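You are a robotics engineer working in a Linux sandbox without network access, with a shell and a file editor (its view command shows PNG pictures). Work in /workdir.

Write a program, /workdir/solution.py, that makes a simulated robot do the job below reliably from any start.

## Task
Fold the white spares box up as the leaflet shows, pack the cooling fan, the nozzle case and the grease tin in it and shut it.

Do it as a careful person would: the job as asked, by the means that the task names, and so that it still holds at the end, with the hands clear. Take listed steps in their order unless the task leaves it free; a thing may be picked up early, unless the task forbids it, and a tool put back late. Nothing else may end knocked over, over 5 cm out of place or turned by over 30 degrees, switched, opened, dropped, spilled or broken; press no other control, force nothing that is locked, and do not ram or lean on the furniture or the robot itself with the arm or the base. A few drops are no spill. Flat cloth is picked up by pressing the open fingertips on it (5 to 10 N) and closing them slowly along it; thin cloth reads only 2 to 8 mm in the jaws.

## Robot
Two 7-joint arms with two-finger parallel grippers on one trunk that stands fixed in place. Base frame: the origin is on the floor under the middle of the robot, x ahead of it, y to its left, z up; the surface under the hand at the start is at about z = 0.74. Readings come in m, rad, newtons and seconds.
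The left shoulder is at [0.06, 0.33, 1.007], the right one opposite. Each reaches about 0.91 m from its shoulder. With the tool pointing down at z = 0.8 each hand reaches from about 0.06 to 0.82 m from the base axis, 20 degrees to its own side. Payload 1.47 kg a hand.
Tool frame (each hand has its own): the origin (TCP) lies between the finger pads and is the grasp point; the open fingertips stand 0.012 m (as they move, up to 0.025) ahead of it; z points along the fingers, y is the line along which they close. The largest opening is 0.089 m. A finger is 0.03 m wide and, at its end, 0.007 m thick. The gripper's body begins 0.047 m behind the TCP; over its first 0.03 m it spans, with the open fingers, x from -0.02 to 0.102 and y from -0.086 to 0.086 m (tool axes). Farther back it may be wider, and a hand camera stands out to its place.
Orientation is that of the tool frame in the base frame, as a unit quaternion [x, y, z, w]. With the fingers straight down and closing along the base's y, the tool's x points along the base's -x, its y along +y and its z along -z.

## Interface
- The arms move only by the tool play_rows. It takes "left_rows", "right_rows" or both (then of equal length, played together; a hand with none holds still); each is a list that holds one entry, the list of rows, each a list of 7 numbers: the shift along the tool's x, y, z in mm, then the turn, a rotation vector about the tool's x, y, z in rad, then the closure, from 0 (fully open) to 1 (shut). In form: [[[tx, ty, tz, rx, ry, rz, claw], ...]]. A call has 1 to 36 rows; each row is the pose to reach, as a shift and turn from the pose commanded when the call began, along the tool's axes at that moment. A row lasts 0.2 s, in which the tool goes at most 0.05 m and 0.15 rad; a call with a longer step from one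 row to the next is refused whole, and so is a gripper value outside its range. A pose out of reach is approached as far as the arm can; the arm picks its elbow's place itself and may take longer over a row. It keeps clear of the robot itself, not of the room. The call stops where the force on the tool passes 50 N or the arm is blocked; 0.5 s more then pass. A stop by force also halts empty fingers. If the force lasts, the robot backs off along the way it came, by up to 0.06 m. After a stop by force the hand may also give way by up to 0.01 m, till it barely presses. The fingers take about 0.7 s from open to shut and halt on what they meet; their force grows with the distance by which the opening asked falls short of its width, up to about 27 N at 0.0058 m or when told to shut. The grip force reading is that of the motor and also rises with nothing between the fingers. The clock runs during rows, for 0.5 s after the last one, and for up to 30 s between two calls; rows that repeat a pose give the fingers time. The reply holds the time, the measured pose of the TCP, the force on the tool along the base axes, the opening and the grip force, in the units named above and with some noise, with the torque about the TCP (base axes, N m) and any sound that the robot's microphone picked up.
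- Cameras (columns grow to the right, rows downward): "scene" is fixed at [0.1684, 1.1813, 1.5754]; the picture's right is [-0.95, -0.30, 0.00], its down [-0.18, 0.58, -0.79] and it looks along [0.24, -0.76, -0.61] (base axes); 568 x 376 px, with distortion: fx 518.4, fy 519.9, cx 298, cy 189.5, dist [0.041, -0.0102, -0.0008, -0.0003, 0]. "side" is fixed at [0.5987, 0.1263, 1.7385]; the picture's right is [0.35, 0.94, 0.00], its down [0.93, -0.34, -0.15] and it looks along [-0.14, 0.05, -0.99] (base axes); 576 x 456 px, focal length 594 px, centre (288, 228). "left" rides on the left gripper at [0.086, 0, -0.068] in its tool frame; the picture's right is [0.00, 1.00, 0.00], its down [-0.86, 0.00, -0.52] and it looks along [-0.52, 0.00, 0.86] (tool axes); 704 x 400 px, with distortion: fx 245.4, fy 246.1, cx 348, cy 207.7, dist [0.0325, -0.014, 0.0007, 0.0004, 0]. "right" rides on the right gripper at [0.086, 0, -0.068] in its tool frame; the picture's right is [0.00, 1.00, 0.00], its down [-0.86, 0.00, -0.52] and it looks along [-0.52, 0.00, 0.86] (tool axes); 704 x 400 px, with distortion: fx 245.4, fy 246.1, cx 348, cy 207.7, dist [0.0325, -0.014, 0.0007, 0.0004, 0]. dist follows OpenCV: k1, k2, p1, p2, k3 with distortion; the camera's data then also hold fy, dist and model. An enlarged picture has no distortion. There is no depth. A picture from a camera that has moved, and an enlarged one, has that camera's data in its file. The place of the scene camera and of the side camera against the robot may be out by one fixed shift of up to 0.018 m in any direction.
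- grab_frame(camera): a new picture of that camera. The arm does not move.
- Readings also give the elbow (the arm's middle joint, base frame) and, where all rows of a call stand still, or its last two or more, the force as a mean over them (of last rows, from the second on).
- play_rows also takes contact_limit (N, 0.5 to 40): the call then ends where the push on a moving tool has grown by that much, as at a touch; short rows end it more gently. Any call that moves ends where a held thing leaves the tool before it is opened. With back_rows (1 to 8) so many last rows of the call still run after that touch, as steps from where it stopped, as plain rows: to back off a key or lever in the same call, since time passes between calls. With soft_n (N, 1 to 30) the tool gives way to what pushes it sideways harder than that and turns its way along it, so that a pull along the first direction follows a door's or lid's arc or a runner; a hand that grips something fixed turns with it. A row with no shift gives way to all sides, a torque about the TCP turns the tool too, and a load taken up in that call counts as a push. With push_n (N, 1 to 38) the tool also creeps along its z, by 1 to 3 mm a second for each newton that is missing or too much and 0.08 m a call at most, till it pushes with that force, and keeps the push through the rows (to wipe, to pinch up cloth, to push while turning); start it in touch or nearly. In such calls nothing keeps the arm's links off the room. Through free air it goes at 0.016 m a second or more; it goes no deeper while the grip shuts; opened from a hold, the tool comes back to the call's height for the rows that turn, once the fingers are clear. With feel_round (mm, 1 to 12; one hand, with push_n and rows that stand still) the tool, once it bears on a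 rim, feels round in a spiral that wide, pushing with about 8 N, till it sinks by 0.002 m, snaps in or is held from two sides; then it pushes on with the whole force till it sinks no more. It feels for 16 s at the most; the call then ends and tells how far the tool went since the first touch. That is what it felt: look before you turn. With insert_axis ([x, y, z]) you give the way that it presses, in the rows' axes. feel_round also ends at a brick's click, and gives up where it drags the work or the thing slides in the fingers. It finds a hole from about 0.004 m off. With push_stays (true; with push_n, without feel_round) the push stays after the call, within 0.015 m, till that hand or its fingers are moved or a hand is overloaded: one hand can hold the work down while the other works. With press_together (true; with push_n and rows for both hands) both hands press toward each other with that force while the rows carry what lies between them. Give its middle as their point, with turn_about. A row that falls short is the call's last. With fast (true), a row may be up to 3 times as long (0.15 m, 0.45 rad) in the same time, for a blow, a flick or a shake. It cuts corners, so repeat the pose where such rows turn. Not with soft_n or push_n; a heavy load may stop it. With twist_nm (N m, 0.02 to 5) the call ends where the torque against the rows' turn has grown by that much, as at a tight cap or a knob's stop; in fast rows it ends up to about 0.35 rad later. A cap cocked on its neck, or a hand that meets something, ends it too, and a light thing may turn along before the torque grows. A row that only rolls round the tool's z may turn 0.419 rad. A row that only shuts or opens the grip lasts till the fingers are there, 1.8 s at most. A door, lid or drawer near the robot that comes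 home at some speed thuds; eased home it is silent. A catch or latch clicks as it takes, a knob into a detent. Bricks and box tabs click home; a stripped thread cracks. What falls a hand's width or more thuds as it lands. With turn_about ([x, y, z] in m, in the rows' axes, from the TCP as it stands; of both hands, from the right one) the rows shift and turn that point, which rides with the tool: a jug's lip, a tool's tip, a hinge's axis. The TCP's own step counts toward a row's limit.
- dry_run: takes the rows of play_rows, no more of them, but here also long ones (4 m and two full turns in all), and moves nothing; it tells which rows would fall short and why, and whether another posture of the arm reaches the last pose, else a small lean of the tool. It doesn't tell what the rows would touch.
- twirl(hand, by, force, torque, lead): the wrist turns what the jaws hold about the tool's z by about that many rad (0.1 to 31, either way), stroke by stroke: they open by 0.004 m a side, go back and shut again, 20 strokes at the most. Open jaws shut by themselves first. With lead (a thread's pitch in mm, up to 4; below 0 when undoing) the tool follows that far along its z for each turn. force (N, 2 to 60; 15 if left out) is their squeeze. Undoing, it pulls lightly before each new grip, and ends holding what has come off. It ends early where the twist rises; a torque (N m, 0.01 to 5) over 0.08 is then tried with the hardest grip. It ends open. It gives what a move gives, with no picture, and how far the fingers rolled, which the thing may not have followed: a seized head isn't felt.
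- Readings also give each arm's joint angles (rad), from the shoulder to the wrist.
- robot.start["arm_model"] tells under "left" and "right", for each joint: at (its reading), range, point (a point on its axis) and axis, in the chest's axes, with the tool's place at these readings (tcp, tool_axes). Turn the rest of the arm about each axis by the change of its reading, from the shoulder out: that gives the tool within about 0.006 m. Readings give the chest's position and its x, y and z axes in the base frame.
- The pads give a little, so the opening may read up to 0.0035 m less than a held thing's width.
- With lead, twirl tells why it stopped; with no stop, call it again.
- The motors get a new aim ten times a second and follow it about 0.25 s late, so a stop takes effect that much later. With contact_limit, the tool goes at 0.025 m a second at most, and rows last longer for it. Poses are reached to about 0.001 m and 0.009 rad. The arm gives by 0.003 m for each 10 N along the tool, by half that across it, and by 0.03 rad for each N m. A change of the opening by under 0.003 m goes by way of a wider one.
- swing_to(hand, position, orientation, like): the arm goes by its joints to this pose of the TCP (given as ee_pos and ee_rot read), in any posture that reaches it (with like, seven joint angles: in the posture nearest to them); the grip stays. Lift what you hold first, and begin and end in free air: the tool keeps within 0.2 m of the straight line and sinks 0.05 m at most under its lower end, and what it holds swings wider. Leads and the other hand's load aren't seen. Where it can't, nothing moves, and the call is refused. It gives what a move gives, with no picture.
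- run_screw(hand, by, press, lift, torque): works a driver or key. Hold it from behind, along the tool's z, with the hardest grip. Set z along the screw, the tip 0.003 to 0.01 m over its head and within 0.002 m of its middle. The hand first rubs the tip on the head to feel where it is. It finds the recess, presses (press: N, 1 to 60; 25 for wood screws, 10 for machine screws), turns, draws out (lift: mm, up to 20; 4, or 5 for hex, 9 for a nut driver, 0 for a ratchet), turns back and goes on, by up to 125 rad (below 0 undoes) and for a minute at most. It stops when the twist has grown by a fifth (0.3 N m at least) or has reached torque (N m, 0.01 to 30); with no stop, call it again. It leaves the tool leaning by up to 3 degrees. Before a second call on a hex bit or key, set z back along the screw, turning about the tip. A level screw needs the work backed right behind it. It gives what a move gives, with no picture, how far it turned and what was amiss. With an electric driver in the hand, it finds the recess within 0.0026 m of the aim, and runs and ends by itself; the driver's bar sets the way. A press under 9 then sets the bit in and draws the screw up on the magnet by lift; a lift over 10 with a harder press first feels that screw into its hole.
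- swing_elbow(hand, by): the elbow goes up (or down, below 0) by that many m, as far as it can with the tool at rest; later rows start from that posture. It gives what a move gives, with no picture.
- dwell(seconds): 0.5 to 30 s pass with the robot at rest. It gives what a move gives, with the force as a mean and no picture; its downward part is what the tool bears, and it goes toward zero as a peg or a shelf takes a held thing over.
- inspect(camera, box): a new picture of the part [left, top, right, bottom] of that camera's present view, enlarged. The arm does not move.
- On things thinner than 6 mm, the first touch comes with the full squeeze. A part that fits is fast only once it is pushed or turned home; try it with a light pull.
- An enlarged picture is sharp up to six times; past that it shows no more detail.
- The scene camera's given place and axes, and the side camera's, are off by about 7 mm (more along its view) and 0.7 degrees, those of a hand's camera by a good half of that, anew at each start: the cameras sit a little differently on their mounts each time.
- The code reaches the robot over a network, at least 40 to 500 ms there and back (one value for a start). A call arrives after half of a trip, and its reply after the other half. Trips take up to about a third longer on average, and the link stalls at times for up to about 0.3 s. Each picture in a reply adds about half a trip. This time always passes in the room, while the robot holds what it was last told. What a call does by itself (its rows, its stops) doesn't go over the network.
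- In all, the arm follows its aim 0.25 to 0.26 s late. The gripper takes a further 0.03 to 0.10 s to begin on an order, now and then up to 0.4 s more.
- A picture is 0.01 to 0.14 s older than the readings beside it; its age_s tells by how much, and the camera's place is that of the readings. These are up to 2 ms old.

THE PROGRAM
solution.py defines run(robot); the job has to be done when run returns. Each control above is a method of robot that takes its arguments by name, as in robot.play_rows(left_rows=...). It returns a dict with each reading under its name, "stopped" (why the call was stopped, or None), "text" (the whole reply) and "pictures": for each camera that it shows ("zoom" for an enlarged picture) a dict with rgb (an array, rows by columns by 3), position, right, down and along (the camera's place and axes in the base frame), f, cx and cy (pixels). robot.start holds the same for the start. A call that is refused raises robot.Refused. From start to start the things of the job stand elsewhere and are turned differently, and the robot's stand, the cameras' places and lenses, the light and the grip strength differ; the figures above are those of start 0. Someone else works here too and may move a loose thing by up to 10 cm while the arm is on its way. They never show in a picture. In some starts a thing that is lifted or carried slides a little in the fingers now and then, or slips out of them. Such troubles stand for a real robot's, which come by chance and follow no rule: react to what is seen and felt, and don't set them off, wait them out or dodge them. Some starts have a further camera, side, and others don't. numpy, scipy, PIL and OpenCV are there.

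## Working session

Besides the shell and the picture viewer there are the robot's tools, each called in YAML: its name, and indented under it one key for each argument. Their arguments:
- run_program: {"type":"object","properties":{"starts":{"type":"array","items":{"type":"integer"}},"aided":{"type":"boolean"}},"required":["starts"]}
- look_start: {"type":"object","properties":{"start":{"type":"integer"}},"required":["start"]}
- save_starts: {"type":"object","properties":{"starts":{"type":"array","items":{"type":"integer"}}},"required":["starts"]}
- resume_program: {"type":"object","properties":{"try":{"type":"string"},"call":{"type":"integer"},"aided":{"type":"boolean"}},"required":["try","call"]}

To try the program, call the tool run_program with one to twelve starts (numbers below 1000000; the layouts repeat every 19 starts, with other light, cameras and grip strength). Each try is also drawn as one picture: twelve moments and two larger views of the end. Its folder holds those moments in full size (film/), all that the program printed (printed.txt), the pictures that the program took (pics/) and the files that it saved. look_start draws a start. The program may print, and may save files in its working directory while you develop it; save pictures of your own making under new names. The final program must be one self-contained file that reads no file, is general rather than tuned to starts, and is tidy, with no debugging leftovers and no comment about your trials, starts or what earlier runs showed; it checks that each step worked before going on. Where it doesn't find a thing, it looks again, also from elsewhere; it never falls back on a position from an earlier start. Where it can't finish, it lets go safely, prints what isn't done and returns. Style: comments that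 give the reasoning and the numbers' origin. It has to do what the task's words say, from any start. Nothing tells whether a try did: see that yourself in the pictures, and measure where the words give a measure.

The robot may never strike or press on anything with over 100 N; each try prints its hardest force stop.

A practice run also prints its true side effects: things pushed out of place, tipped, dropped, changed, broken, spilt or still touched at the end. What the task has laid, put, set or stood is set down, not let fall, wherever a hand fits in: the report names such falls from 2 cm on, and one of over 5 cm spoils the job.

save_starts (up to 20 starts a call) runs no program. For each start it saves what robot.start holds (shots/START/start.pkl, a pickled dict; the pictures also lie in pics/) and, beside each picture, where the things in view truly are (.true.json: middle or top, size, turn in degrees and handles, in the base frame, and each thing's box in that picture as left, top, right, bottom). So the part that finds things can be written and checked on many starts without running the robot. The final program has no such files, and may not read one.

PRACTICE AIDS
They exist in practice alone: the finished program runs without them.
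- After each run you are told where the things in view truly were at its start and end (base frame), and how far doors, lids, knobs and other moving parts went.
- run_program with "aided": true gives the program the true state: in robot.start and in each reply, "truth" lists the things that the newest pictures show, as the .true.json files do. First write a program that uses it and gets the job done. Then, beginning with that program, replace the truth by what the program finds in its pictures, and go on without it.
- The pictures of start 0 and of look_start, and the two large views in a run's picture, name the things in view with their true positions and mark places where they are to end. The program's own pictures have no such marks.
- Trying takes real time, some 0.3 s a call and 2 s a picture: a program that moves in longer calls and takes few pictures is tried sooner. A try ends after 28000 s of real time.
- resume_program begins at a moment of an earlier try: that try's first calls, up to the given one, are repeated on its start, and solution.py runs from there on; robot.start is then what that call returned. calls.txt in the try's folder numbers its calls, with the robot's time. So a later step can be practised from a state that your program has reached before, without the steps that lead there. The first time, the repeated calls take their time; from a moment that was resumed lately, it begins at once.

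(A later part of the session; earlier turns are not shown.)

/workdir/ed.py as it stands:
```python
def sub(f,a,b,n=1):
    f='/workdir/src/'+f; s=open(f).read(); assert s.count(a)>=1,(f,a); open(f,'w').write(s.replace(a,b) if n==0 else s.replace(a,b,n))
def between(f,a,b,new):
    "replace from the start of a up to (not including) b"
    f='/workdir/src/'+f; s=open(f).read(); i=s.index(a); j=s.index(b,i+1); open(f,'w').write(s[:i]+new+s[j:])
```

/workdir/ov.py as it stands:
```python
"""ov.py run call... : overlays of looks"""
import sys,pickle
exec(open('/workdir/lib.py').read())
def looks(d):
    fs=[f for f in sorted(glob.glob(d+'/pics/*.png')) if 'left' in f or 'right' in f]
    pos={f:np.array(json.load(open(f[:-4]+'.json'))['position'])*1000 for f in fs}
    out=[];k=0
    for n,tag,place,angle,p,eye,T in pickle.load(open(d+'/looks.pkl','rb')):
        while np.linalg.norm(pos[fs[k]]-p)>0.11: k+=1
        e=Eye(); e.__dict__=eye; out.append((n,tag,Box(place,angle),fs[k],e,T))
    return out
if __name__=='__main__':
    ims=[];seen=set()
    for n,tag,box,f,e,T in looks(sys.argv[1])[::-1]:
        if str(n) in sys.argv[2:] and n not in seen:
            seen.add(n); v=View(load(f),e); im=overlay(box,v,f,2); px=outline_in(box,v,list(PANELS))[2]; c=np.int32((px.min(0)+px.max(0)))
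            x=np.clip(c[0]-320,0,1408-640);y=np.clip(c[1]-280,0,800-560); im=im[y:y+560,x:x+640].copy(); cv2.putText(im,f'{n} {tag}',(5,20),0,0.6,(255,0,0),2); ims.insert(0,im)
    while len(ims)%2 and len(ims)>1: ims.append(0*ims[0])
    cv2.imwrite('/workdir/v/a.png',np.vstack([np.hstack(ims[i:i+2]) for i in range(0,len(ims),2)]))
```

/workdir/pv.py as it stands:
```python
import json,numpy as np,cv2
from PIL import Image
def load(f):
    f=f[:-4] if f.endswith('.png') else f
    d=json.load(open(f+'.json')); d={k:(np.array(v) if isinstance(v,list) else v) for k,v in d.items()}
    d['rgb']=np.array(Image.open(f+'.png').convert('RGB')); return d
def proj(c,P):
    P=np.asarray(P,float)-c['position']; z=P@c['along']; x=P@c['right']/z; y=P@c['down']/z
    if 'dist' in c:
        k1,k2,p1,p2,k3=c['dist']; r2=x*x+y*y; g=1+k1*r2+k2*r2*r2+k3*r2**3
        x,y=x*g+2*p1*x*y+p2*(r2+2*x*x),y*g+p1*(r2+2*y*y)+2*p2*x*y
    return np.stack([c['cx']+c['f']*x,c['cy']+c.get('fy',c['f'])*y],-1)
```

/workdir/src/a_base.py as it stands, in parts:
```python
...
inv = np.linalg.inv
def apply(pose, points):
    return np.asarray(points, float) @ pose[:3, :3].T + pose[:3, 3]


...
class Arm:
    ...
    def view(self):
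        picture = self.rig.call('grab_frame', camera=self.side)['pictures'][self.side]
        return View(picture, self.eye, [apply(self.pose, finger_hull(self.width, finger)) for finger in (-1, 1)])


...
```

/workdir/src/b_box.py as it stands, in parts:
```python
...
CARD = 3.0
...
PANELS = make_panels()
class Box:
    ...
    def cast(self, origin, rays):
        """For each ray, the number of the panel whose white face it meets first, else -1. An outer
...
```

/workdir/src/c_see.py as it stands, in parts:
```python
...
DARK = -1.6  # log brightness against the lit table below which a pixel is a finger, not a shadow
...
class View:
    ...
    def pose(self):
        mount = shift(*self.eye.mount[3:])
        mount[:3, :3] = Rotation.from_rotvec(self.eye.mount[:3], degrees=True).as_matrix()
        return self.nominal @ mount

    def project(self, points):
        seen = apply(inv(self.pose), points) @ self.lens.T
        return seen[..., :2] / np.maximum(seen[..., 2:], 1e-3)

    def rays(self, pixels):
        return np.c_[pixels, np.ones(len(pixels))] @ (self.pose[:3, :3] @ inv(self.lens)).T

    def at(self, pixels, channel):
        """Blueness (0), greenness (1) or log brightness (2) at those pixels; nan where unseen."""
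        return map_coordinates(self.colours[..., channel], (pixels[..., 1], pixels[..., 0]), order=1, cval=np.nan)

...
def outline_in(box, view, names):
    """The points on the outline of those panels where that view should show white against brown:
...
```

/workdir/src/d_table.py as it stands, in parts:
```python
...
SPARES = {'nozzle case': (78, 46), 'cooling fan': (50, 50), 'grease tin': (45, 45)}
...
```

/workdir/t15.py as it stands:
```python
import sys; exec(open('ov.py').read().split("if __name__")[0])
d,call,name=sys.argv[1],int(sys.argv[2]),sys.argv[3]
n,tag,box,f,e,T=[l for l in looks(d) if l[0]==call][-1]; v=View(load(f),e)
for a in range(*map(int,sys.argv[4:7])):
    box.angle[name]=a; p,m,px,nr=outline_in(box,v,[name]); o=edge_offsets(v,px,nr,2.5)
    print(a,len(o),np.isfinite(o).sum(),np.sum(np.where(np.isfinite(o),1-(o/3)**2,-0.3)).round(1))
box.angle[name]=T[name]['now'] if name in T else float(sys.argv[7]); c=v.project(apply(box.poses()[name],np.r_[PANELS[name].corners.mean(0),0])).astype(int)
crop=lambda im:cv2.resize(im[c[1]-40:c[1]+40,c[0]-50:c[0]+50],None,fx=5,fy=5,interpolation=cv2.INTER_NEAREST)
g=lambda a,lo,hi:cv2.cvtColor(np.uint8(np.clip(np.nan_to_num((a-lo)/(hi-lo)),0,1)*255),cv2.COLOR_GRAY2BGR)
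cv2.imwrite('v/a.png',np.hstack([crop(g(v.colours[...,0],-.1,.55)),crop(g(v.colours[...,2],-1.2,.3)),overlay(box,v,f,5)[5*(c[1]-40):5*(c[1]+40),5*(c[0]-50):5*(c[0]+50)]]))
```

View /workdir/v/a.png

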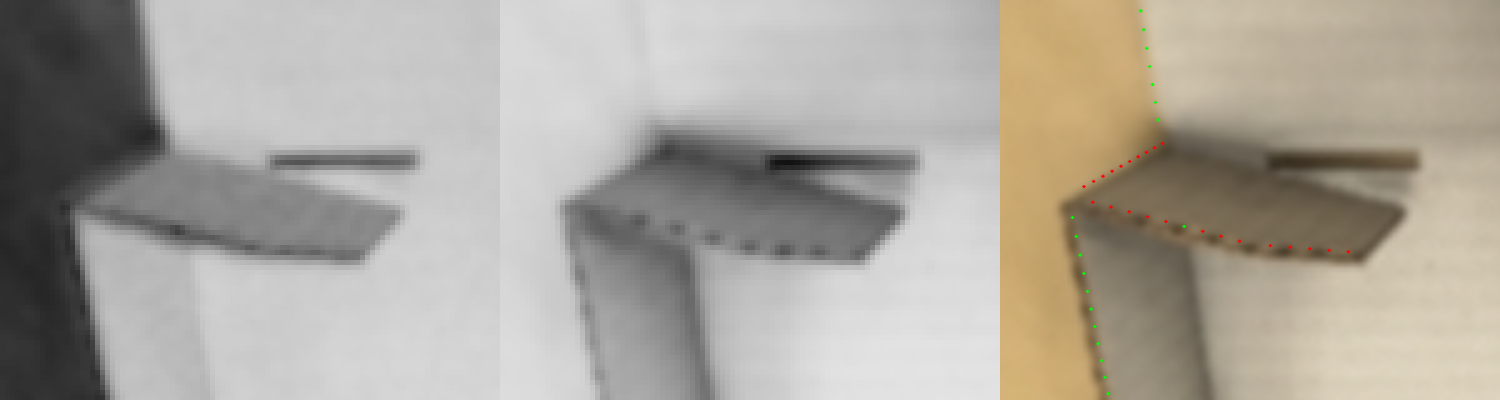

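```bash
cd /workdir && python - <<'E'
from ed import *
between('c_see.py','def outline_in(box, view, names):','def edge_offsets','''def outline_in(box, view, names):
    """The points on the outline of those panels where that view should show white against brown:
    for each its panel, its place on the blank, its pixel and the normal from white to brown. The
    white is the panel's own face or, at the far border of a cut edge, a panel behind it."""
    poses, found = box.poses(), []
    for number, name in enumerate(PANELS):
        if name in names:
            marks = PANELS[name].marks
            near = (marks[:, 2] > 0) == (apply(inv(poses[name]), view.pose[:3, 3])[2] > CARD / 2)
            along = np.cross(marks[:, 3:], (0, 0, 1))
            pixel, ahead, beyond = (view.project(apply(poses[name], marks[:, :3] + d)) for d in (0, along, marks[:, 3:]))
            normal = (ahead - pixel)[:, ::-1] * (1, -1)
            normal *= (np.sign(np.sum(normal * (beyond - pixel), 1)) * (2 * near - 1))[:, None]
            normal /= np.linalg.norm(normal, axis=1, keepdims=True) + 1e-9
            found.append(np.c_[np.full(len(marks), number), near, marks[:, :3], pixel, normal][near | (box.angle[name] > 20)])
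    found = np.vstack(found)
    found = found[view.at(found[:, 5:7], 2) > DARK]
    panel, near, pixel, normal = found[:, 0].astype(int), found[:, 1] > 0, found[:, 5:7], found[:, 7:]
    white, brown = (box.cast(view.pose[:3, 3], view.rays(pixel + d * normal)) for d in (-1.5, 1.2 + 0.6 * near[:, None]))
    keep = (white >= 0) & ((white == panel) == near) & (brown < 0)
    return panel[keep], found[keep, 2:5], pixel[keep], normal[keep]


''')
E
python t15.py runs/051_start0 137 "right front ear" 78 112 3 101; sed -n '/===== lock_front/,$p' runs/051_start13/log.txt | cut -c1-220
```

```text
78 51 12 -3.8
81 52 16 -1.1
84 53 15 -1.9
87 53 18 1.2
90 53 13 -4.1
93 53 11 -6.7
96 51 19 -0.8
99 46 27 16.2
102 46 28 19.0
105 47 25 9.0
108 42 13 0.3
111 40 10 -2.1
===== lock_front call 147 t 472.9 [ 2.3 -0.3 -2.4  2.4  0.5  0.7 -0.7] [ 1.6  0.7 -1.   1.3  0.6  1.4  2.4]
151 t482 landed [-110.9    0.4] [-1.4  1.2  4.7] 
152 t484 edge [-104.1    0.5] [-4.   0.   7.5] 
153 t487 edge [-102.7    0.4] [-6.8  0.7  7. ] 
154 t489 edge [-102.7    0.4] [-8.2  0.9  7. ] 
155 t491 edge [-102.7    0.4] [-7.   0.3  6.5] 
156 t493 lift [-102.1    6.7] [-7.9 -0.3 -0.7] fw=2 wt=2
157 t494 roll [-102.9    8.3] [-8.8  0.3 -0.2] 
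158 t497 up [-81.6  61.4] [-4.1  0.3  0.1] fw=25 iw=12 wt=13
162 t508 look right -110 0 145/226 [433.3 240.2 -12.6] err [ 0.3 -0.8  0.4] fw 48/47 wt 13/14 iw 1/1 ls 91/92 lfe 97/98 lbe 99/97 rs 88/88 rfe 98/99 rbe 100/97
162 t508 look right -110 120 145/226 [433.3 240.2 -12.6] err [ 0.3 -0.8  0.4] fw 48/47 wt 13/14 iw 1/1 ls 91/92 lfe 97/98 lbe 99/97 rs 88/88 rfe 98/99 rbe 100/97
166 t520 over 95 [-0.6 -2.4  4.6] 49.0 fw=91 lfe=100 wt=82
   STOP stopped in row 6 (right hand): the held thing left the tool; the commanded pose is now the measured one
   TEXT stopped in row 6 (right hand): the held thing left the tool; the commanded pose is now the measured one
170 t528 look right -110 0 98/221 [433.8 243.8 -12.9] err [0.8 2.8 0.1] fw 51/51 wt 12/52 iw 3/22 ls 92/92 lfe 97/90 lbe 99/97 rs 87/88 rfe 98/90 rbe 100/97
170 t528 look right -110 120 99/221 [436.1 253.1 -12.9] err [ 3.1 12.1  0.1] fw 48/51 wt 12/52 iw 0/22 ls 91/92 lfe 97/90 lbe 99/97 rs 87/88 rfe 98/90 rbe 100/97
172 t533 look right -110 0 104/223 [435.6 249.5 -12.8] err [2.6 8.5 0.2] fw 48/51 wt 15/52 iw 2/22 ls 91/92 lfe 97/90 lbe 99/97 rs 88/88 rfe 98/90 rbe 100/97
172 t533 look right -110 120 106/231 [437.3 257.  -12.8] err [ 4.3 16.   0.2] fw 45/51 wt 15/52 iw -0/22 ls 91/92 lfe 97/90 lbe 99/97 rs 88/88 rfe 98/90 rbe 100/97
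174 t538 look right -110 0 139/268 [433.1 239.5 -12.7] err [ 0.1 -1.5  0.3] fw 57/51 wt 12/52 iw 1/22 ls 92/92 lfe 97/90 lbe 99/97 rs 88/88 rfe 98/90 rbe 100/97
174 t538 look right -110 120 130/269 [436.4 248.7 -12.8] err [3.4 7.7 0.2] fw 50/51 wt 13/52 iw 2/22 ls 90/92 lfe 97/90 lbe 99/97 rs 89/88 rfe 98/90 rbe 100/97
178 t553 over 95 [ 1.  -0.5  2.1] 47.6 iw=26 lfe=97 rfe=97 wt=72
   STOP stopped in row 6 (right hand): the held thing left the tool; the commanded pose is now the measured one
   TEXT stopped in row 6 (right hand): the held thing left the tool; the commanded pose is now the measured one
182 t562 look right -110 0 70/158 [432.7 237.6 -12.5] err [-0.3 -3.4  0.5] fw 60/52 wt 69/54 iw 1/24 ls 91/92 lfe 97/90 lbe 99/97 rs 88/88 rfe 98/90 rbe 100/97
182 t562 look right -110 120 104/160 [432.4 236.2 -12.7] err [-0.6 -4.8  0.3] fw 57/52 wt 73/54 iw 2/24 ls 91/92 lfe 97/90 lbe 99/97 rs 88/88 rfe 98/90 rbe 100/97
186 t576 over 95 [-0.3 -1.8  4.4] 49.9 iw=28 lfe=90 rfe=90
187 t578 over 153 [ -3.6 -10.8  13.4] 40.4 iw=61 lfe=92 rs=90 wt=96
188 t580 down [ -4.8 -13.6  16.7] 43.6 
192 t594 look right -110 0 94/158 [433.1 237.6 -12.7] err [ 0.1 -3.4  0.3] fw 56/52 wt 79/55 iw 3/33 ls 91/91 lfe 97/90 lbe 99/97 rs 88/88 rfe 98/89 rbe 100/97
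192 t594 look right -110 120 86/160 [432.8 237.8 -12.7] err [-0.2 -3.2  0.3] fw 56/52 wt 76/55 iw 3/33 ls 91/91 lfe 97/90 lbe 99/97 rs 87/88 rfe 98/89 rbe 100/97
===== end call 192 t 593.9 [ 2.3 -0.3 -2.4  2.4  0.5  0.7 -0.7] [ 1.8  0.8 -1.4  1.5  0.8  1.5  2.2]
```

```bash
cd /workdir && sed -n '/===== raise_back/,$p' runs/051_start11/log.txt | sed -E 's/(fw|wt|iw|ls|rs|lfe|rfe|lbe|rbe) [0-9]+(\/[0-9]+)? ?//g' | cut -c1-220
```

```text
===== raise_back call 212 t 646.4 [ 1.9  0.9 -2.1  2.3  0.8  1.4  0.9] [ 1.5  0.7 -0.6  1.9  1.4  0.6 -0.1]
214 t649 look right None 0 161/229 [410.8  29.1  -1.7] err [-0.2  0.1  0.3] lf 75/68 llw 97 rlw 104 
219 t658 look left 270 0 170/216 [413.   35.2  -1.7] err [1.  5.2 0.3] lf 76 llw 97 rlw 104 
219 t658 hold [-0.8 -4.9 -0. ] [ 1.4  0.7 26.8] 
222 t666 pinch 3.0 [ 0.4 -8.1  3.9] lf=76
223 t672 lifted 3.0 [-0.  -2.6 -5. ] bw=47 l=9 lf=60
229 t682 look left 250 0 79/115 [412.1  31.9  -1.8] err [1.1 1.9 0.2] bw 15/15 lf 76/68 llw 97 rlw 104 
229 t682 look left 250 120 79/114 [412.1  32.   -1.8] err [1.1 2.  0.2] bw 15/15 lf 76/68 llw 97 rlw 105 
232 t696 upright [-0.1  0.5 -0.8] bw=91 l=14 lf=68
237 t727 look left 150 0 192/235 [411.9  30.   -1.5] err [0.9 0.  0.5] bw 43/43 lf 76/68 llw 97 rlw 102 
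===== pack call 239 t 734.8 [ 2.1  0.7 -2.8  2.2  0.2  1.6 -0.8] [ 1.4  0.4 -0.7  2.3  1.4  0.6 -0.4]
242 t742 look right -120 0 155/176 [408.8  26.2  -1.7] err [ 0.8 -0.8  0.3] bw 43/42 lf 76/68 llw 99 rlw 102 
   spares gt [ 620.1 -157.   180. ] err [0.1 1. ] | unseen ['nc', 'cf']
   spares cf [ 446.2 -215.1   38.2] err [-2.8  2.9] | unseen ['nc', 'gt']
247 t753 gripped cooling fan 0.0 [-0.3  0.5  0. ] bw=42
251 t759 look right -120 0 132/153 [408.9  25.7  -1.7] err [ 0.9 -1.3  0.3] bw 43/42 lf 76/68 llw 99 rlw 102 
   spares cf [ 544.7 -205.4  129.8] err [ 3.7 -3.4] gt [ 620.1 -157.5  180. ] err [0.1 0.5] | unseen ['nc']
   spares nc [ 314.3 -221.9   65.6] err [ 0.3 -0.9] | unseen ['cf', 'gt']
256 t769 gripped nozzle case 45.8 [-0.6 -0.1 -0.6] 
257 t773 over nozzle case 45.8 [-1.2 -0.1 -0.7] 
   STOP stopped in row 8 (right hand): the force on the tool changed by as much as was asked; the commanded pose now lies on the row's line, as far along as t
259 t777 set down 8.03 45.8 [0.2 0.2 0.7] 
263 t783 look right -120 0 92/96 [409.1  25.6  -1.8] err [ 1.1 -1.4  0.2] bw 43/42 lf 76/68 llw 99 rlw 102 
   spares nc [368.4  31.4  87.9] err [-0.6  2.4] cf [ 544.8 -203.9  129.3] err [ 3.8 -1.9] gt [ 620.8 -157.6  180. ] err [0.8 0.4] | unseen []
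   spares cf [ 539.3 -200.2   38.7] err [-1.7  1.8] gt [ 620.5 -158.2   90. ] err [ 0.5 -0.2] | unseen ['nc']
268 t794 gripped cooling fan 50.1 [ 0.2 -0.1 -0.2] 
269 t797 over cooling fan 50.1 [ 0.6  0.  -0.7] 
   STOP stopped in row 8 (right hand): the force on the tool changed by as much as was asked; the commanded pose now lies on the row's line, as far along as t
271 t801 set down 9.61 50.1 [-0.3 -0.5  0.7] 
275 t807 look right -120 0 105/145 [409.5  25.4  -2.1] err [ 1.5 -1.6 -0.1] bw 41/42 lf 76/68 llw 99 rlw 102 
   spares nc [368.5  31.5  88. ] err [-0.5  2.5] cf [449.5  -1.  180. ] err [1.5 4. ] gt [ 620.5 -157.8  180. ] err [0.5 0.2] | unseen []
   spares gt [ 620.5 -157.8   90. ] err [0.5 0.2] | unseen ['nc', 'cf']
280 t818 gripped grease tin 44.3 [ 0.1 -0.5 -0.7] 
281 t822 over grease tin 44.3 [ 0.7 -0.5  0.1] l=0
   STOP stopped in row 8 (right hand): the force on the tool changed by as much as was asked; the commanded pose now lies on the row's line, as far along as t
283 t826 set down 7.28 44.3 [0.4 0.1 0.4] 
288 t836 look right -120 0 92/96 [408.9  25.3  -1.9] err [ 0.9 -1.7  0.1] bw 41/42 lf 76/68 llw 99 rlw 102 
   spares nc [368.2  31.1  88. ] err [-0.8  2.1] cf [448.7   0.4  90. ] err [0.7 5.4] gt [450.2  60.4  90. ] err [0.2 2.4] | unseen []
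===== shut call 288 t 835.5 [ 2.1  0.7 -2.8  2.2  0.2  1.6 -0.8] [ 2.4  0.6 -2.   2.1  0.6  1.3  1.7]
290 t838 look right -120 0 92/96 [408.9  25.3  -1.8] err [ 0.9 -1.7  0.2] bw 39/42 lf 76/68 llw 99 rlw 102 
294 t852 shut left [ 0.9  1.3 -0.1] bw=91 l=14
295 t854 shut left [-0.   0.8 -0.1] l=49
296 t856 shut left [0.7 0.8 1.4] l=65
297 t859 shut right [ 0.5 -0.2  0. ] 
298 t861 shut right [-0.2 -2.6  1.4] l=67 lf=114
299 t863 shut right [ 0.  -1.2  0.3] l=65 lf=103
300 t864 shut left [-1.3  2.1  5.7] bw=87 lbe=95 l=82 lf=111 rbe=94
304 t874 pressed [  1.5 -52.5  57.1] [-1.9 -1.7  9.8] bw=71 l=58 lf=85
311 t912 look right -110 0 140/233 [410.7  31.6  -1.4] err [ 0.7 -1.4 -0.4] bw 88 l 90/46 lf 89/56 llw 92/97 rlw 92/102 
311 t912 look right -110 120 140/233 [410.7  31.6  -1.4] err [ 0.7 -1.4 -0.4] bw 88 l 90/46 lf 89/56 llw 92/97 rlw 92/102 
===== end call 311 t 911.9 [ 2.1  0.7 -2.8  2.2  0.2  1.6 -0.7] [ 2.3  0.6 -2.   2.1  0.6  1.3  1.8]
```

```bash
cd /workdir && sed -n '/===== shut/,$p' runs/051_start16/log.txt | sed -E 's/(fw|wt|iw|ls|rs|lfe|rfe|lbe|rbe) [0-9]+(\/[0-9]+)? ?//g' | cut -c1-220; grep -n -B3 -A3 "STOP.*50\|STOP.*passed\|STOP.*force" runs/051_start16/log.txt | grep -v "changed by as" | cut -c1-200 | head -20; tail -22 runs/044_start11/printed.txt | cut -c1-200; ls runs/051_start11/pics | tail -4; ls runs/051_start11/film
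```

```text
===== shut call 302 t 851.5 [ 2.1  0.7 -2.8  2.2  0.2  1.5 -0.7] [ 1.4  0.5 -1.1  1.6  0.5  1.4  1.4]
304 t854 look right -120 0 135/165 [503.   42.9  22.5] err [-1.  -2.1  0.5] bw 39/42 lf 71/67 llw 97 rlw 101 
308 t867 shut left [1.  0.7 0. ] bw=91 l=13
309 t870 shut left [1.5 1.3 1. ] l=47
310 t872 shut left [0.8 1.2 0.5] l=63
311 t874 shut right [0.6 0.1 0.6] lf=72
312 t876 shut right [ 1.3 -2.2  0.1] bw=88 l=66 lf=110
313 t878 shut right [-0.1  0.   0.7] lf=96
314 t879 shut left [-1.6  1.3  5.4] lbe=93 l=81 lf=108 rbe=95
318 t888 pressed [  0.1 -53.7  52.6] [ 0.1 -0.5  1.7] l=92 lf=88
324 t922 look right -110 0 224/234 [504.2  42.6  22.4] err [ 0.2 -1.4  0.4] bw 89 l 90/92 lf 89/88 llw 92/97 rlw 92/100 
===== end call 324 t 921.5 [ 2.1  0.7 -2.8  2.2  0.2  1.6 -0.8] [ 1.4  0.5 -1.2  1.6  0.5  1.4  1.4]
68-   spares gt [251.4 -41.8 180. ] err [1.4 0.2] | unseen ['nc', 'cf']
69-160 t480 ease -0.22 goal [506.  42.  24.] 
70-163 t496 look right None 0 173/203 [420.4 152.2   9.6] err [-0.6  0.2 -0.4] fw 90/89 wt 90/91 iw 90/88 ls 90/89 lfe 90/90 lbe 100 rs 90/92 rfe 90/90 rbe 100
71:   STOP stopped in row 7 (left hand): the force on the tool passed its limit at 50 N (the readings are from after the stop); the commanded pose is now the mea
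72-168 t506 drag to [-0.7  0.3  1. ] [ 0.2 -0.5  1.9] 
73-172 t514 look right -150 0 9/195 [470.   91.8  16.1] err [ 30.  -43.2   5.1] fw 90/89 wt 90/91 iw 90/88 ls 90 lfe 90 lbe 100/99 rs 90 rfe 90/90 rbe 100/98
74-172 t514 look right -150 120 108/129 [439.4 132.8  11. ] err [-0.6 -2.2  0. ] fw 90/89 wt 90/91 iw 90/88 ls 90 lfe 90 lbe 100/99 rs 90 rfe 90/90 rbe 100/98
--
118-   spares gt [249.8 -41.6 135. ] err [-0.2  0.4] | unseen ['nc', 'cf']
119-268 t787 gripped grease tin 44.3 [-0.9 -0.9  3.3] bw=42 l=0
120-269 t792 over grease tin 44.3 [0.7 0.1 0.5] 
122-271 t796 set down 7.38 44.3 [-0.1 -0.8  0.7] 
123-276 t803 look right -120 0 129/165 [503.   42.6  22.5] err [-1.  -2.4  0.5] fw 90/89 wt 90/91 iw 90/88 bw 39/42 lf 72/67 ls 90/89 llw 97 lfe 90/90 lbe 99/98 rs 90/91 rlw 101 rfe 90/90 rbe 98/98
124-   spares nc [ 430.6 -110.8  133. ] err [-0.4  0.2] gt [527.6  88.3  90. ] err [-0.4  1.3] | unseen ['cf']
125-   spares cf [ 298.7 -157.2  177.3] err [-0.3  3.8] | unseen ['nc', 'gt']
126-281 t813 gripped cooling fan 50.0 [-1.  -0.6 -0.2] 
127-282 t817 over cooling fan 50.0 [-0.5  0.3  0.2] 
129-284 t821 set down 7.79 50.0 [0.2 0.3 1. ] 
130-288 t827 look right -120 0 145/165 [503.1  42.8  22.5] err [-0.9 -2.2  0.5] fw 90/89 wt 90/91 iw 90/88 bw 39/42 lf 72/67 ls 90/89 llw 97 lfe 90/90 lbe 99/98 rs 90/91 rlw 101 rfe 90/90 rbe 98/98
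131-   spares nc [ 430.8 -111.   135. ] err [-0.2 -0. ] cf [548.5  39.7 111.8] err [-3.5  9.7] gt [528.3  89.2  90. ] err [0.3 2.2] | unseen []
[-39.6   0.2   7.9] [-0.1 -0.5  0.1]
cooling fan 50.5 [ 0.4 -0.2 -0.1]
[ 40.1 -28.6   8.1] [-0.7 -0.3  0.3]
grease tin 45.0 [-0.4  0.8 -1. ]
[39.1 33.7  7.9] [ 1.  -0.5 -0.4]
upright L [ 50.7 178.5] [1.  0.4] R [-84.4  43.1] [-0.7  0.3] [91, 14, 66, 98] [ 0. -1.] 1
slid L [ 55.8 132.6] [0.3 0.9] R [-84.1  43.3] [-0.9  0.2] [91, 18, 66, 98] [ 0. -1.] 0
40 L [ 17.3 108.7] [1.7 0.5] R [-84.3  43.3] [-0.5  0.9] [91, 48, 66, 98] [ 0. -1.] 0
24 L [ 5.2 90.2] [0.7 0.7] R [-83.9  43.3] [-0.7  0.1] [91, 62, 66, 98] [ 0. -1.] 0
touch L [ 5.1 89.6] [0.1 0.8] R [-79.4  96.2] [-0.5 -0.3] [91, 63, 73, 98] [ 0. -1.] 0
100 L [ 5.4 89.6] [0.8 0.6] R [-66.8  86.3] [-1.2  1. ] [88, 66, 96, 98] [0. 0.] 0
118 L [ 5.3 89.5] [1.7 0.7] R [-58.1  84.1] [-2.4  1.1] [88, 66, 111, 98] [0. 0.] 0
down L [ 5.2 89.8] [1.2 1.2] R [-60.8  70.7] [-0.9 -0.6] [88, 66, 106, 98] [0. 0.] 0
down L [ 5.1 89.8] [0.5 1.4] R [-63.5  59.2] [-0.6  0.2] [89, 66, 95, 98] [0. 0.] 0
B down L [ 4.  66.1] [2.4 5.2] R [-64.1  58.8] [-1.6  0.6] [87, 82, 107, 94] [0. 1.] 0
R out L [ 3.8 65.2] [0.8 1.1] R [-99.5 104.9] [ 0.3 -0.1] [87, 83, 92, 94] [0. 1.] 0
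L off L [ 24.4 145.2] [-1.4  0.4] R [-99.3 104.7] [ 0.5 -0.4] [87, 83, 92, 94] [0. 1.] 0
R down L [ 24.4 145. ] [-0.3 -0.6] R [-38.7  57.4] [0.6 0.9] [87, 90, 89, 94] [0. 1.] 0
R press L [ 24.4 145.1] [0.  0.4] R [-38.9  45.7] [-1.7  4.6] [88, 95, 85, 94] [0. 1.] 0
held L [ 24.4 145.1] [0.5 0.1] R [-38.4  45.7] [-0.2  5.9] [88, 95, 85, 94] [0. 1.] 0
R off L [ 24.4 145. ] [ 0.4 -0.4] R [-38.6 103.1] [ 0.3 -1. ] [88, 95, 85, 90] [0. 1.] 0
rest L [ 24.4 145.1] [0.4 0.2] R [-38.6 102.6] [-0.5 -0.2] [88, 95, 85, 90] [0. 1.] 0
332_right.json
332_right.png
355_right.json
355_right.png
00_0s.png
01_28s.png
02_75s.png
03_100s.png
04_131s.png
05_198s.png
06_298s.png
07_377s.png
08_469s.png
09_605s.png
10_757s.png
11_924s.png
```

```bash
cd /workdir && python - <<'E'
import cv2,glob,numpy as np
ims=[cv2.imread(sorted(glob.glob(f'runs/051_start{k}/pics/*right.png'))[i]) for k in (11,16) for i in (-2,-1)]
cv2.imwrite('v/a.png',np.vstack([np.hstack(ims[:2]),np.hstack(ims[2:])]))
E
```

```text
(no output)
```

View /workdir/v/a.png

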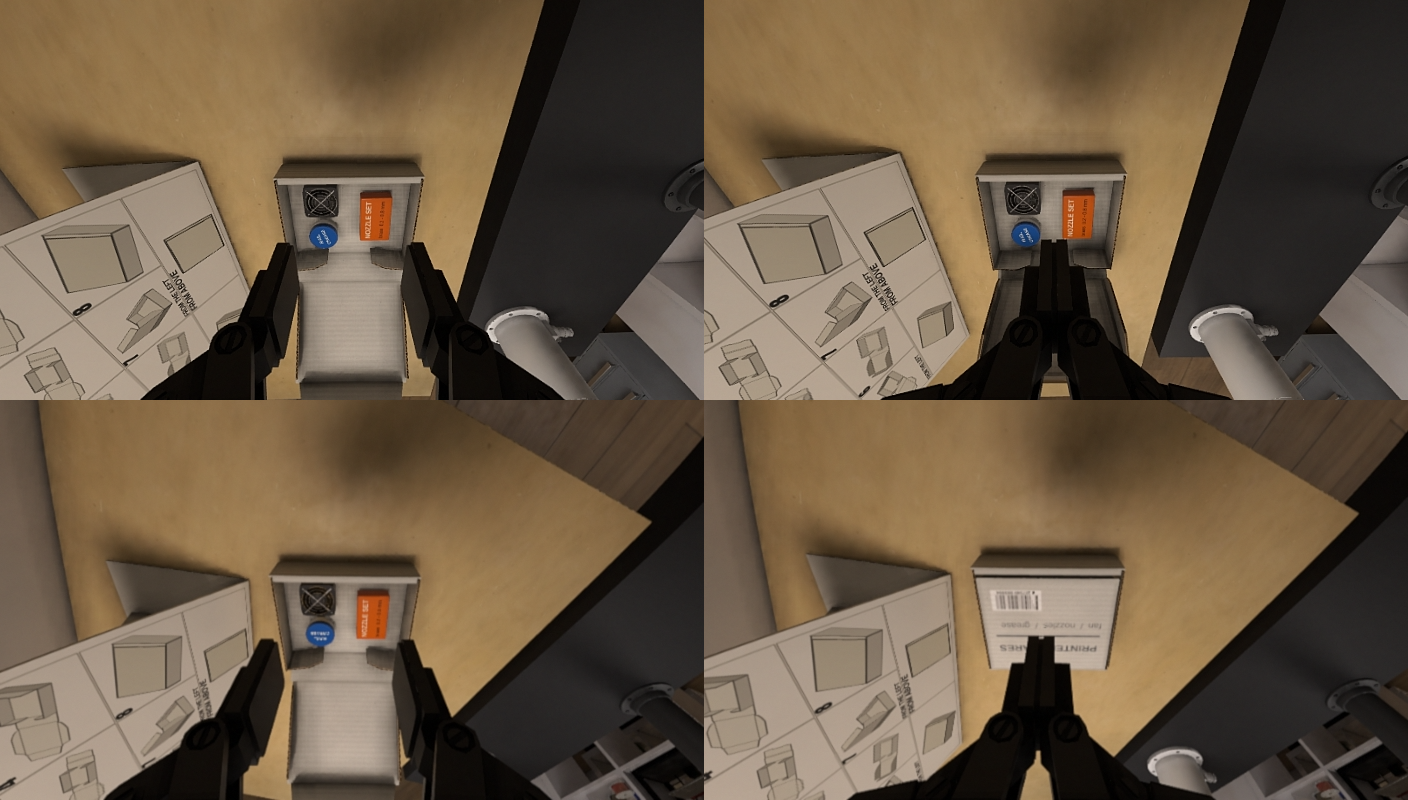

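```bash
cd /workdir && grep -m2 "TEXT.*reach" runs/051_start3/log.txt; grep "TEXT.*reach" runs/051_start3/log.txt | tail -1; tail -8 runs/051_start3/joints.txt | sed 's/L \[.*R/R/' | cut -c1-150; grep -E "^16[3-9] " runs/051_start16/joints.txt | cut -c1-220; cat x_drag.txt | head -40; python - <<'E'
exec(open('lib.py').read())
for k in range(19):
    T={}
    for f in glob.glob(f'shots/{k}/pics/*.true.json'):
        j=json.load(open(f)); 
        for t in (j['things'] if 'things' in j else next(v for v in j.values() if isinstance(v,list))): T[t['name']]=t
    s=f'{k} box {np.array(T["white spares box"]["centre"][:2])*1000} {T["white spares box"]["yaw"]}'
    for n in SPARES:
        if n in T:
            p=np.array(T[n]['centre'])*1000; s+=' | %s %.0f,%.0f d%.0f'%(n[0],p[0],p[1],np.hypot(p[0]-60,p[1]+330))
    print(s)
E
```

```text
   TEXT right hand out of reach, approached as far as the arm can: row 6 (row 6: the arm is stretched; short by 0.019 m and 0.035 rad)
   TEXT right hand out of reach, approached as far as the arm can: row 6 (row 6: the arm is stretched; short by 0.023 m and 0.052 rad)
   TEXT right hand out of reach, approached as far as the arm can: row 6 (row 6: the arm is stretched; short by 0.021 m and 0.035 rad)
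309 t845.6 play_ R [ 539  -93 1001] [ 82  24 -67  96  23  75  93] [ 129 -200 1268]
311 t849.5 play_ R [ 708 -104  979] [ 28  60 -38  27  33  97  74] [ 314 -229 1117]
312 t851.0 play_ R [ 708 -104  979] [ 28  60 -38  27  33  97  74] [ 321 -225 1117]
313 t852.0 play_ R [ 708 -104  979] [ 28  60 -38  27  33  97  74] [ 321 -225 1117]
314 t853.0 play_ R [ 707 -103  979] [ 29  59 -38  29  32  97  74] [ 317 -229 1120]
315 t857.2 play_ R [ 320 -471 1086] [ 36 -52 -38 127 -30  98   7] [ -89 -479 1219]
316 t858.2 play_ R [ 321 -471 1087] [ 36 -52 -38 126 -29  98   7] [ -89 -476 1219]
317 t859.5 play_ R [ 321 -471 1087] [ 36 -52 -38 126 -29  98   7] [ -89 -476 1219]
164 t498.5 play_ L [383 373 774] [ 109    6 -114  158   13   25   -7] [ 104  306 1302] R [427 104 857] [ 91  36 -50 100  31  58  20] [  95 -131 1226]
165 t500.6 play_ L [386 374 767] [ 103    1 -110  158    2   23    1] [ 109  330 1298] R [426 104 857] [ 91  36 -50 100  31  59  20] [  95 -131 1226]
166 t502.4 play_ L [386 374 767] [ 103    1 -110  158    2   23    1] [ 111  334 1298] R [429 110 773] [ 86  44 -42 101  37  50  17] [ 112 -103 1190]
167 t504.5 play_ L [386 374 767] [ 103    1 -110  158    2   23    1] [ 111  334 1298] R [430 111 767] [ 85  45 -41 101  38  50  17] [ 117  -99 1188]
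168 t506.5 play_ L [395 350 767] [ 105   -2 -109  157   -6   23   14] [ 115  342 1298] R [451  90 767] [ 82  43 -41 102  37  49  11] [ 128 -107 1190]
169 t508.4 play_ L [395 349 851] [ 122   26 -123  152   29   46  -12] [  44  221 1286] R [451  90 767] [ 82  43 -41 102  37  49  11] [ 128 -107 1190]
def run(robot):
    dev_prepare(robot); job = Job(robot); dev_start(job, [('', job.fold_sides)])
    R = job.right; job.look(R, -150); d = 1
    for name, gap, att, F, speed in (('shut slow', 0, facing(0), 8, 10), ('open', 60, facing(0), 8, 30), ('open tilt', 60, facing(0, 15, 0), 8, 30), ('shut tilt', 0, facing(0, 15, 0), 8, 30), ('light', 0, facing(0), 3, 30), ('open full', 89, facing(0), 8, 30), ('gap 20', 20, facing(0), 8, 30)):
        p = lambda z: job.box.pose @ put((0, 50, z), att, tip(gap, 0, 15 if 'tilt' in name else 0))
        R.go(p(60), gap); R.go(p(8), speed=100, rest=1); R.go(R.aim, rest=6, loaded=True, push=vec(0, 0, -F))
        a = np.array(TRUTH['']['centre'][:2]) * 1000; f0 = R.force; q = R.pose[:3, 3]
        R.go(shift(40 * d) @ R.aim, loaded=True, speed=speed); f = R.force; q = R.pose[:3, 3] - q
        R.rise(60); job.box.place[0] += 25 * d; R.go(job.box.pose @ shift(0, -50, 200) @ facing(0)); job.look(R)
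        log('variant', name, 'hand', q, 'box', np.array(TRUTH['']['centre'][:2]) * 1000 - a, f0, f); d = -d
0 box [535. 269.] 14.0 | n 419,-96 d429 | c 458,11 d524 | g 587,-72 d587
1 box [416. 174.] -18.0 | n 400,-119 d400 | c 593,-62 d597 | g 296,-165 d288
2 box [405. 212.] 21.0 | n 512,-135 d492 | c 244,-19 d361 | g 332,-70 d376
3 box [534.  33.] 8.0 | n 407,-176 d380 | c 575,-216 d527 | g 728,-105 d705
4 box [469. 116.] 38.0 | n 515,-176 d480 | c 387,-103 d398 | g 638,-88 d627
5 box [569. -21.] -1.0 | n 691,-260 d635 | c 386,-230 d341 | g 457,-285 d400
6 box [409. 208.] 7.0 | n 393,-54 d433 | c 272,-102 d311 | g 560,-118 d543
7 box [358. 106.] -19.0 | n 463,-193 d426 | c 328,-163 d316 | g 553,-102 d543
8 box [446. -35.] 3.0 | n 448,-292 d390 | c 356,-276 d301 | g 632,-300 d573
9 box [387. 178.] -4.0 | n 448,-122 d440 | c 332,-143 d330 | g 523,-42 d545
10 box [481. 195.] -12.0 | n 603,-111 d585 | c 365,-34 d425 | g 499,-91 d500
11 box [421.   8.] 1.0 | n 314,-221 d276 | c 449,-218 d405 | g 620,-158 d586
12 box [482. 215.] 0.0 | n 312,-89 d349 | c 286,-171 d276 | g 527,-128 d509
13 box [370. 273.] -36.0 | n 529,-100 d522 | c 278,-50 d355 | g 415,-5 d481
14 box [462. 122.] -5.0 | n 501,-156 d474 | c 276,-70 d338 | g 358,-155 d346
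15 box [355. 133.] -4.0 | n 504,-104 d498 | c 305,-161 d298 | g 587,31 d639
16 box [371. 209.] 17.0 | n 431,-111 d431 | c 299,-161 d293 | g 250,-42 d345
17 box [400.  61.] 17.0 | n 544,-162 d512 | c 433,-253 d381 | g 309,-129 d320
18 box [490.  75.] 5.0 | n 738,-45 d735 | c 449,-176 d418 | g 668,-93 d653
```

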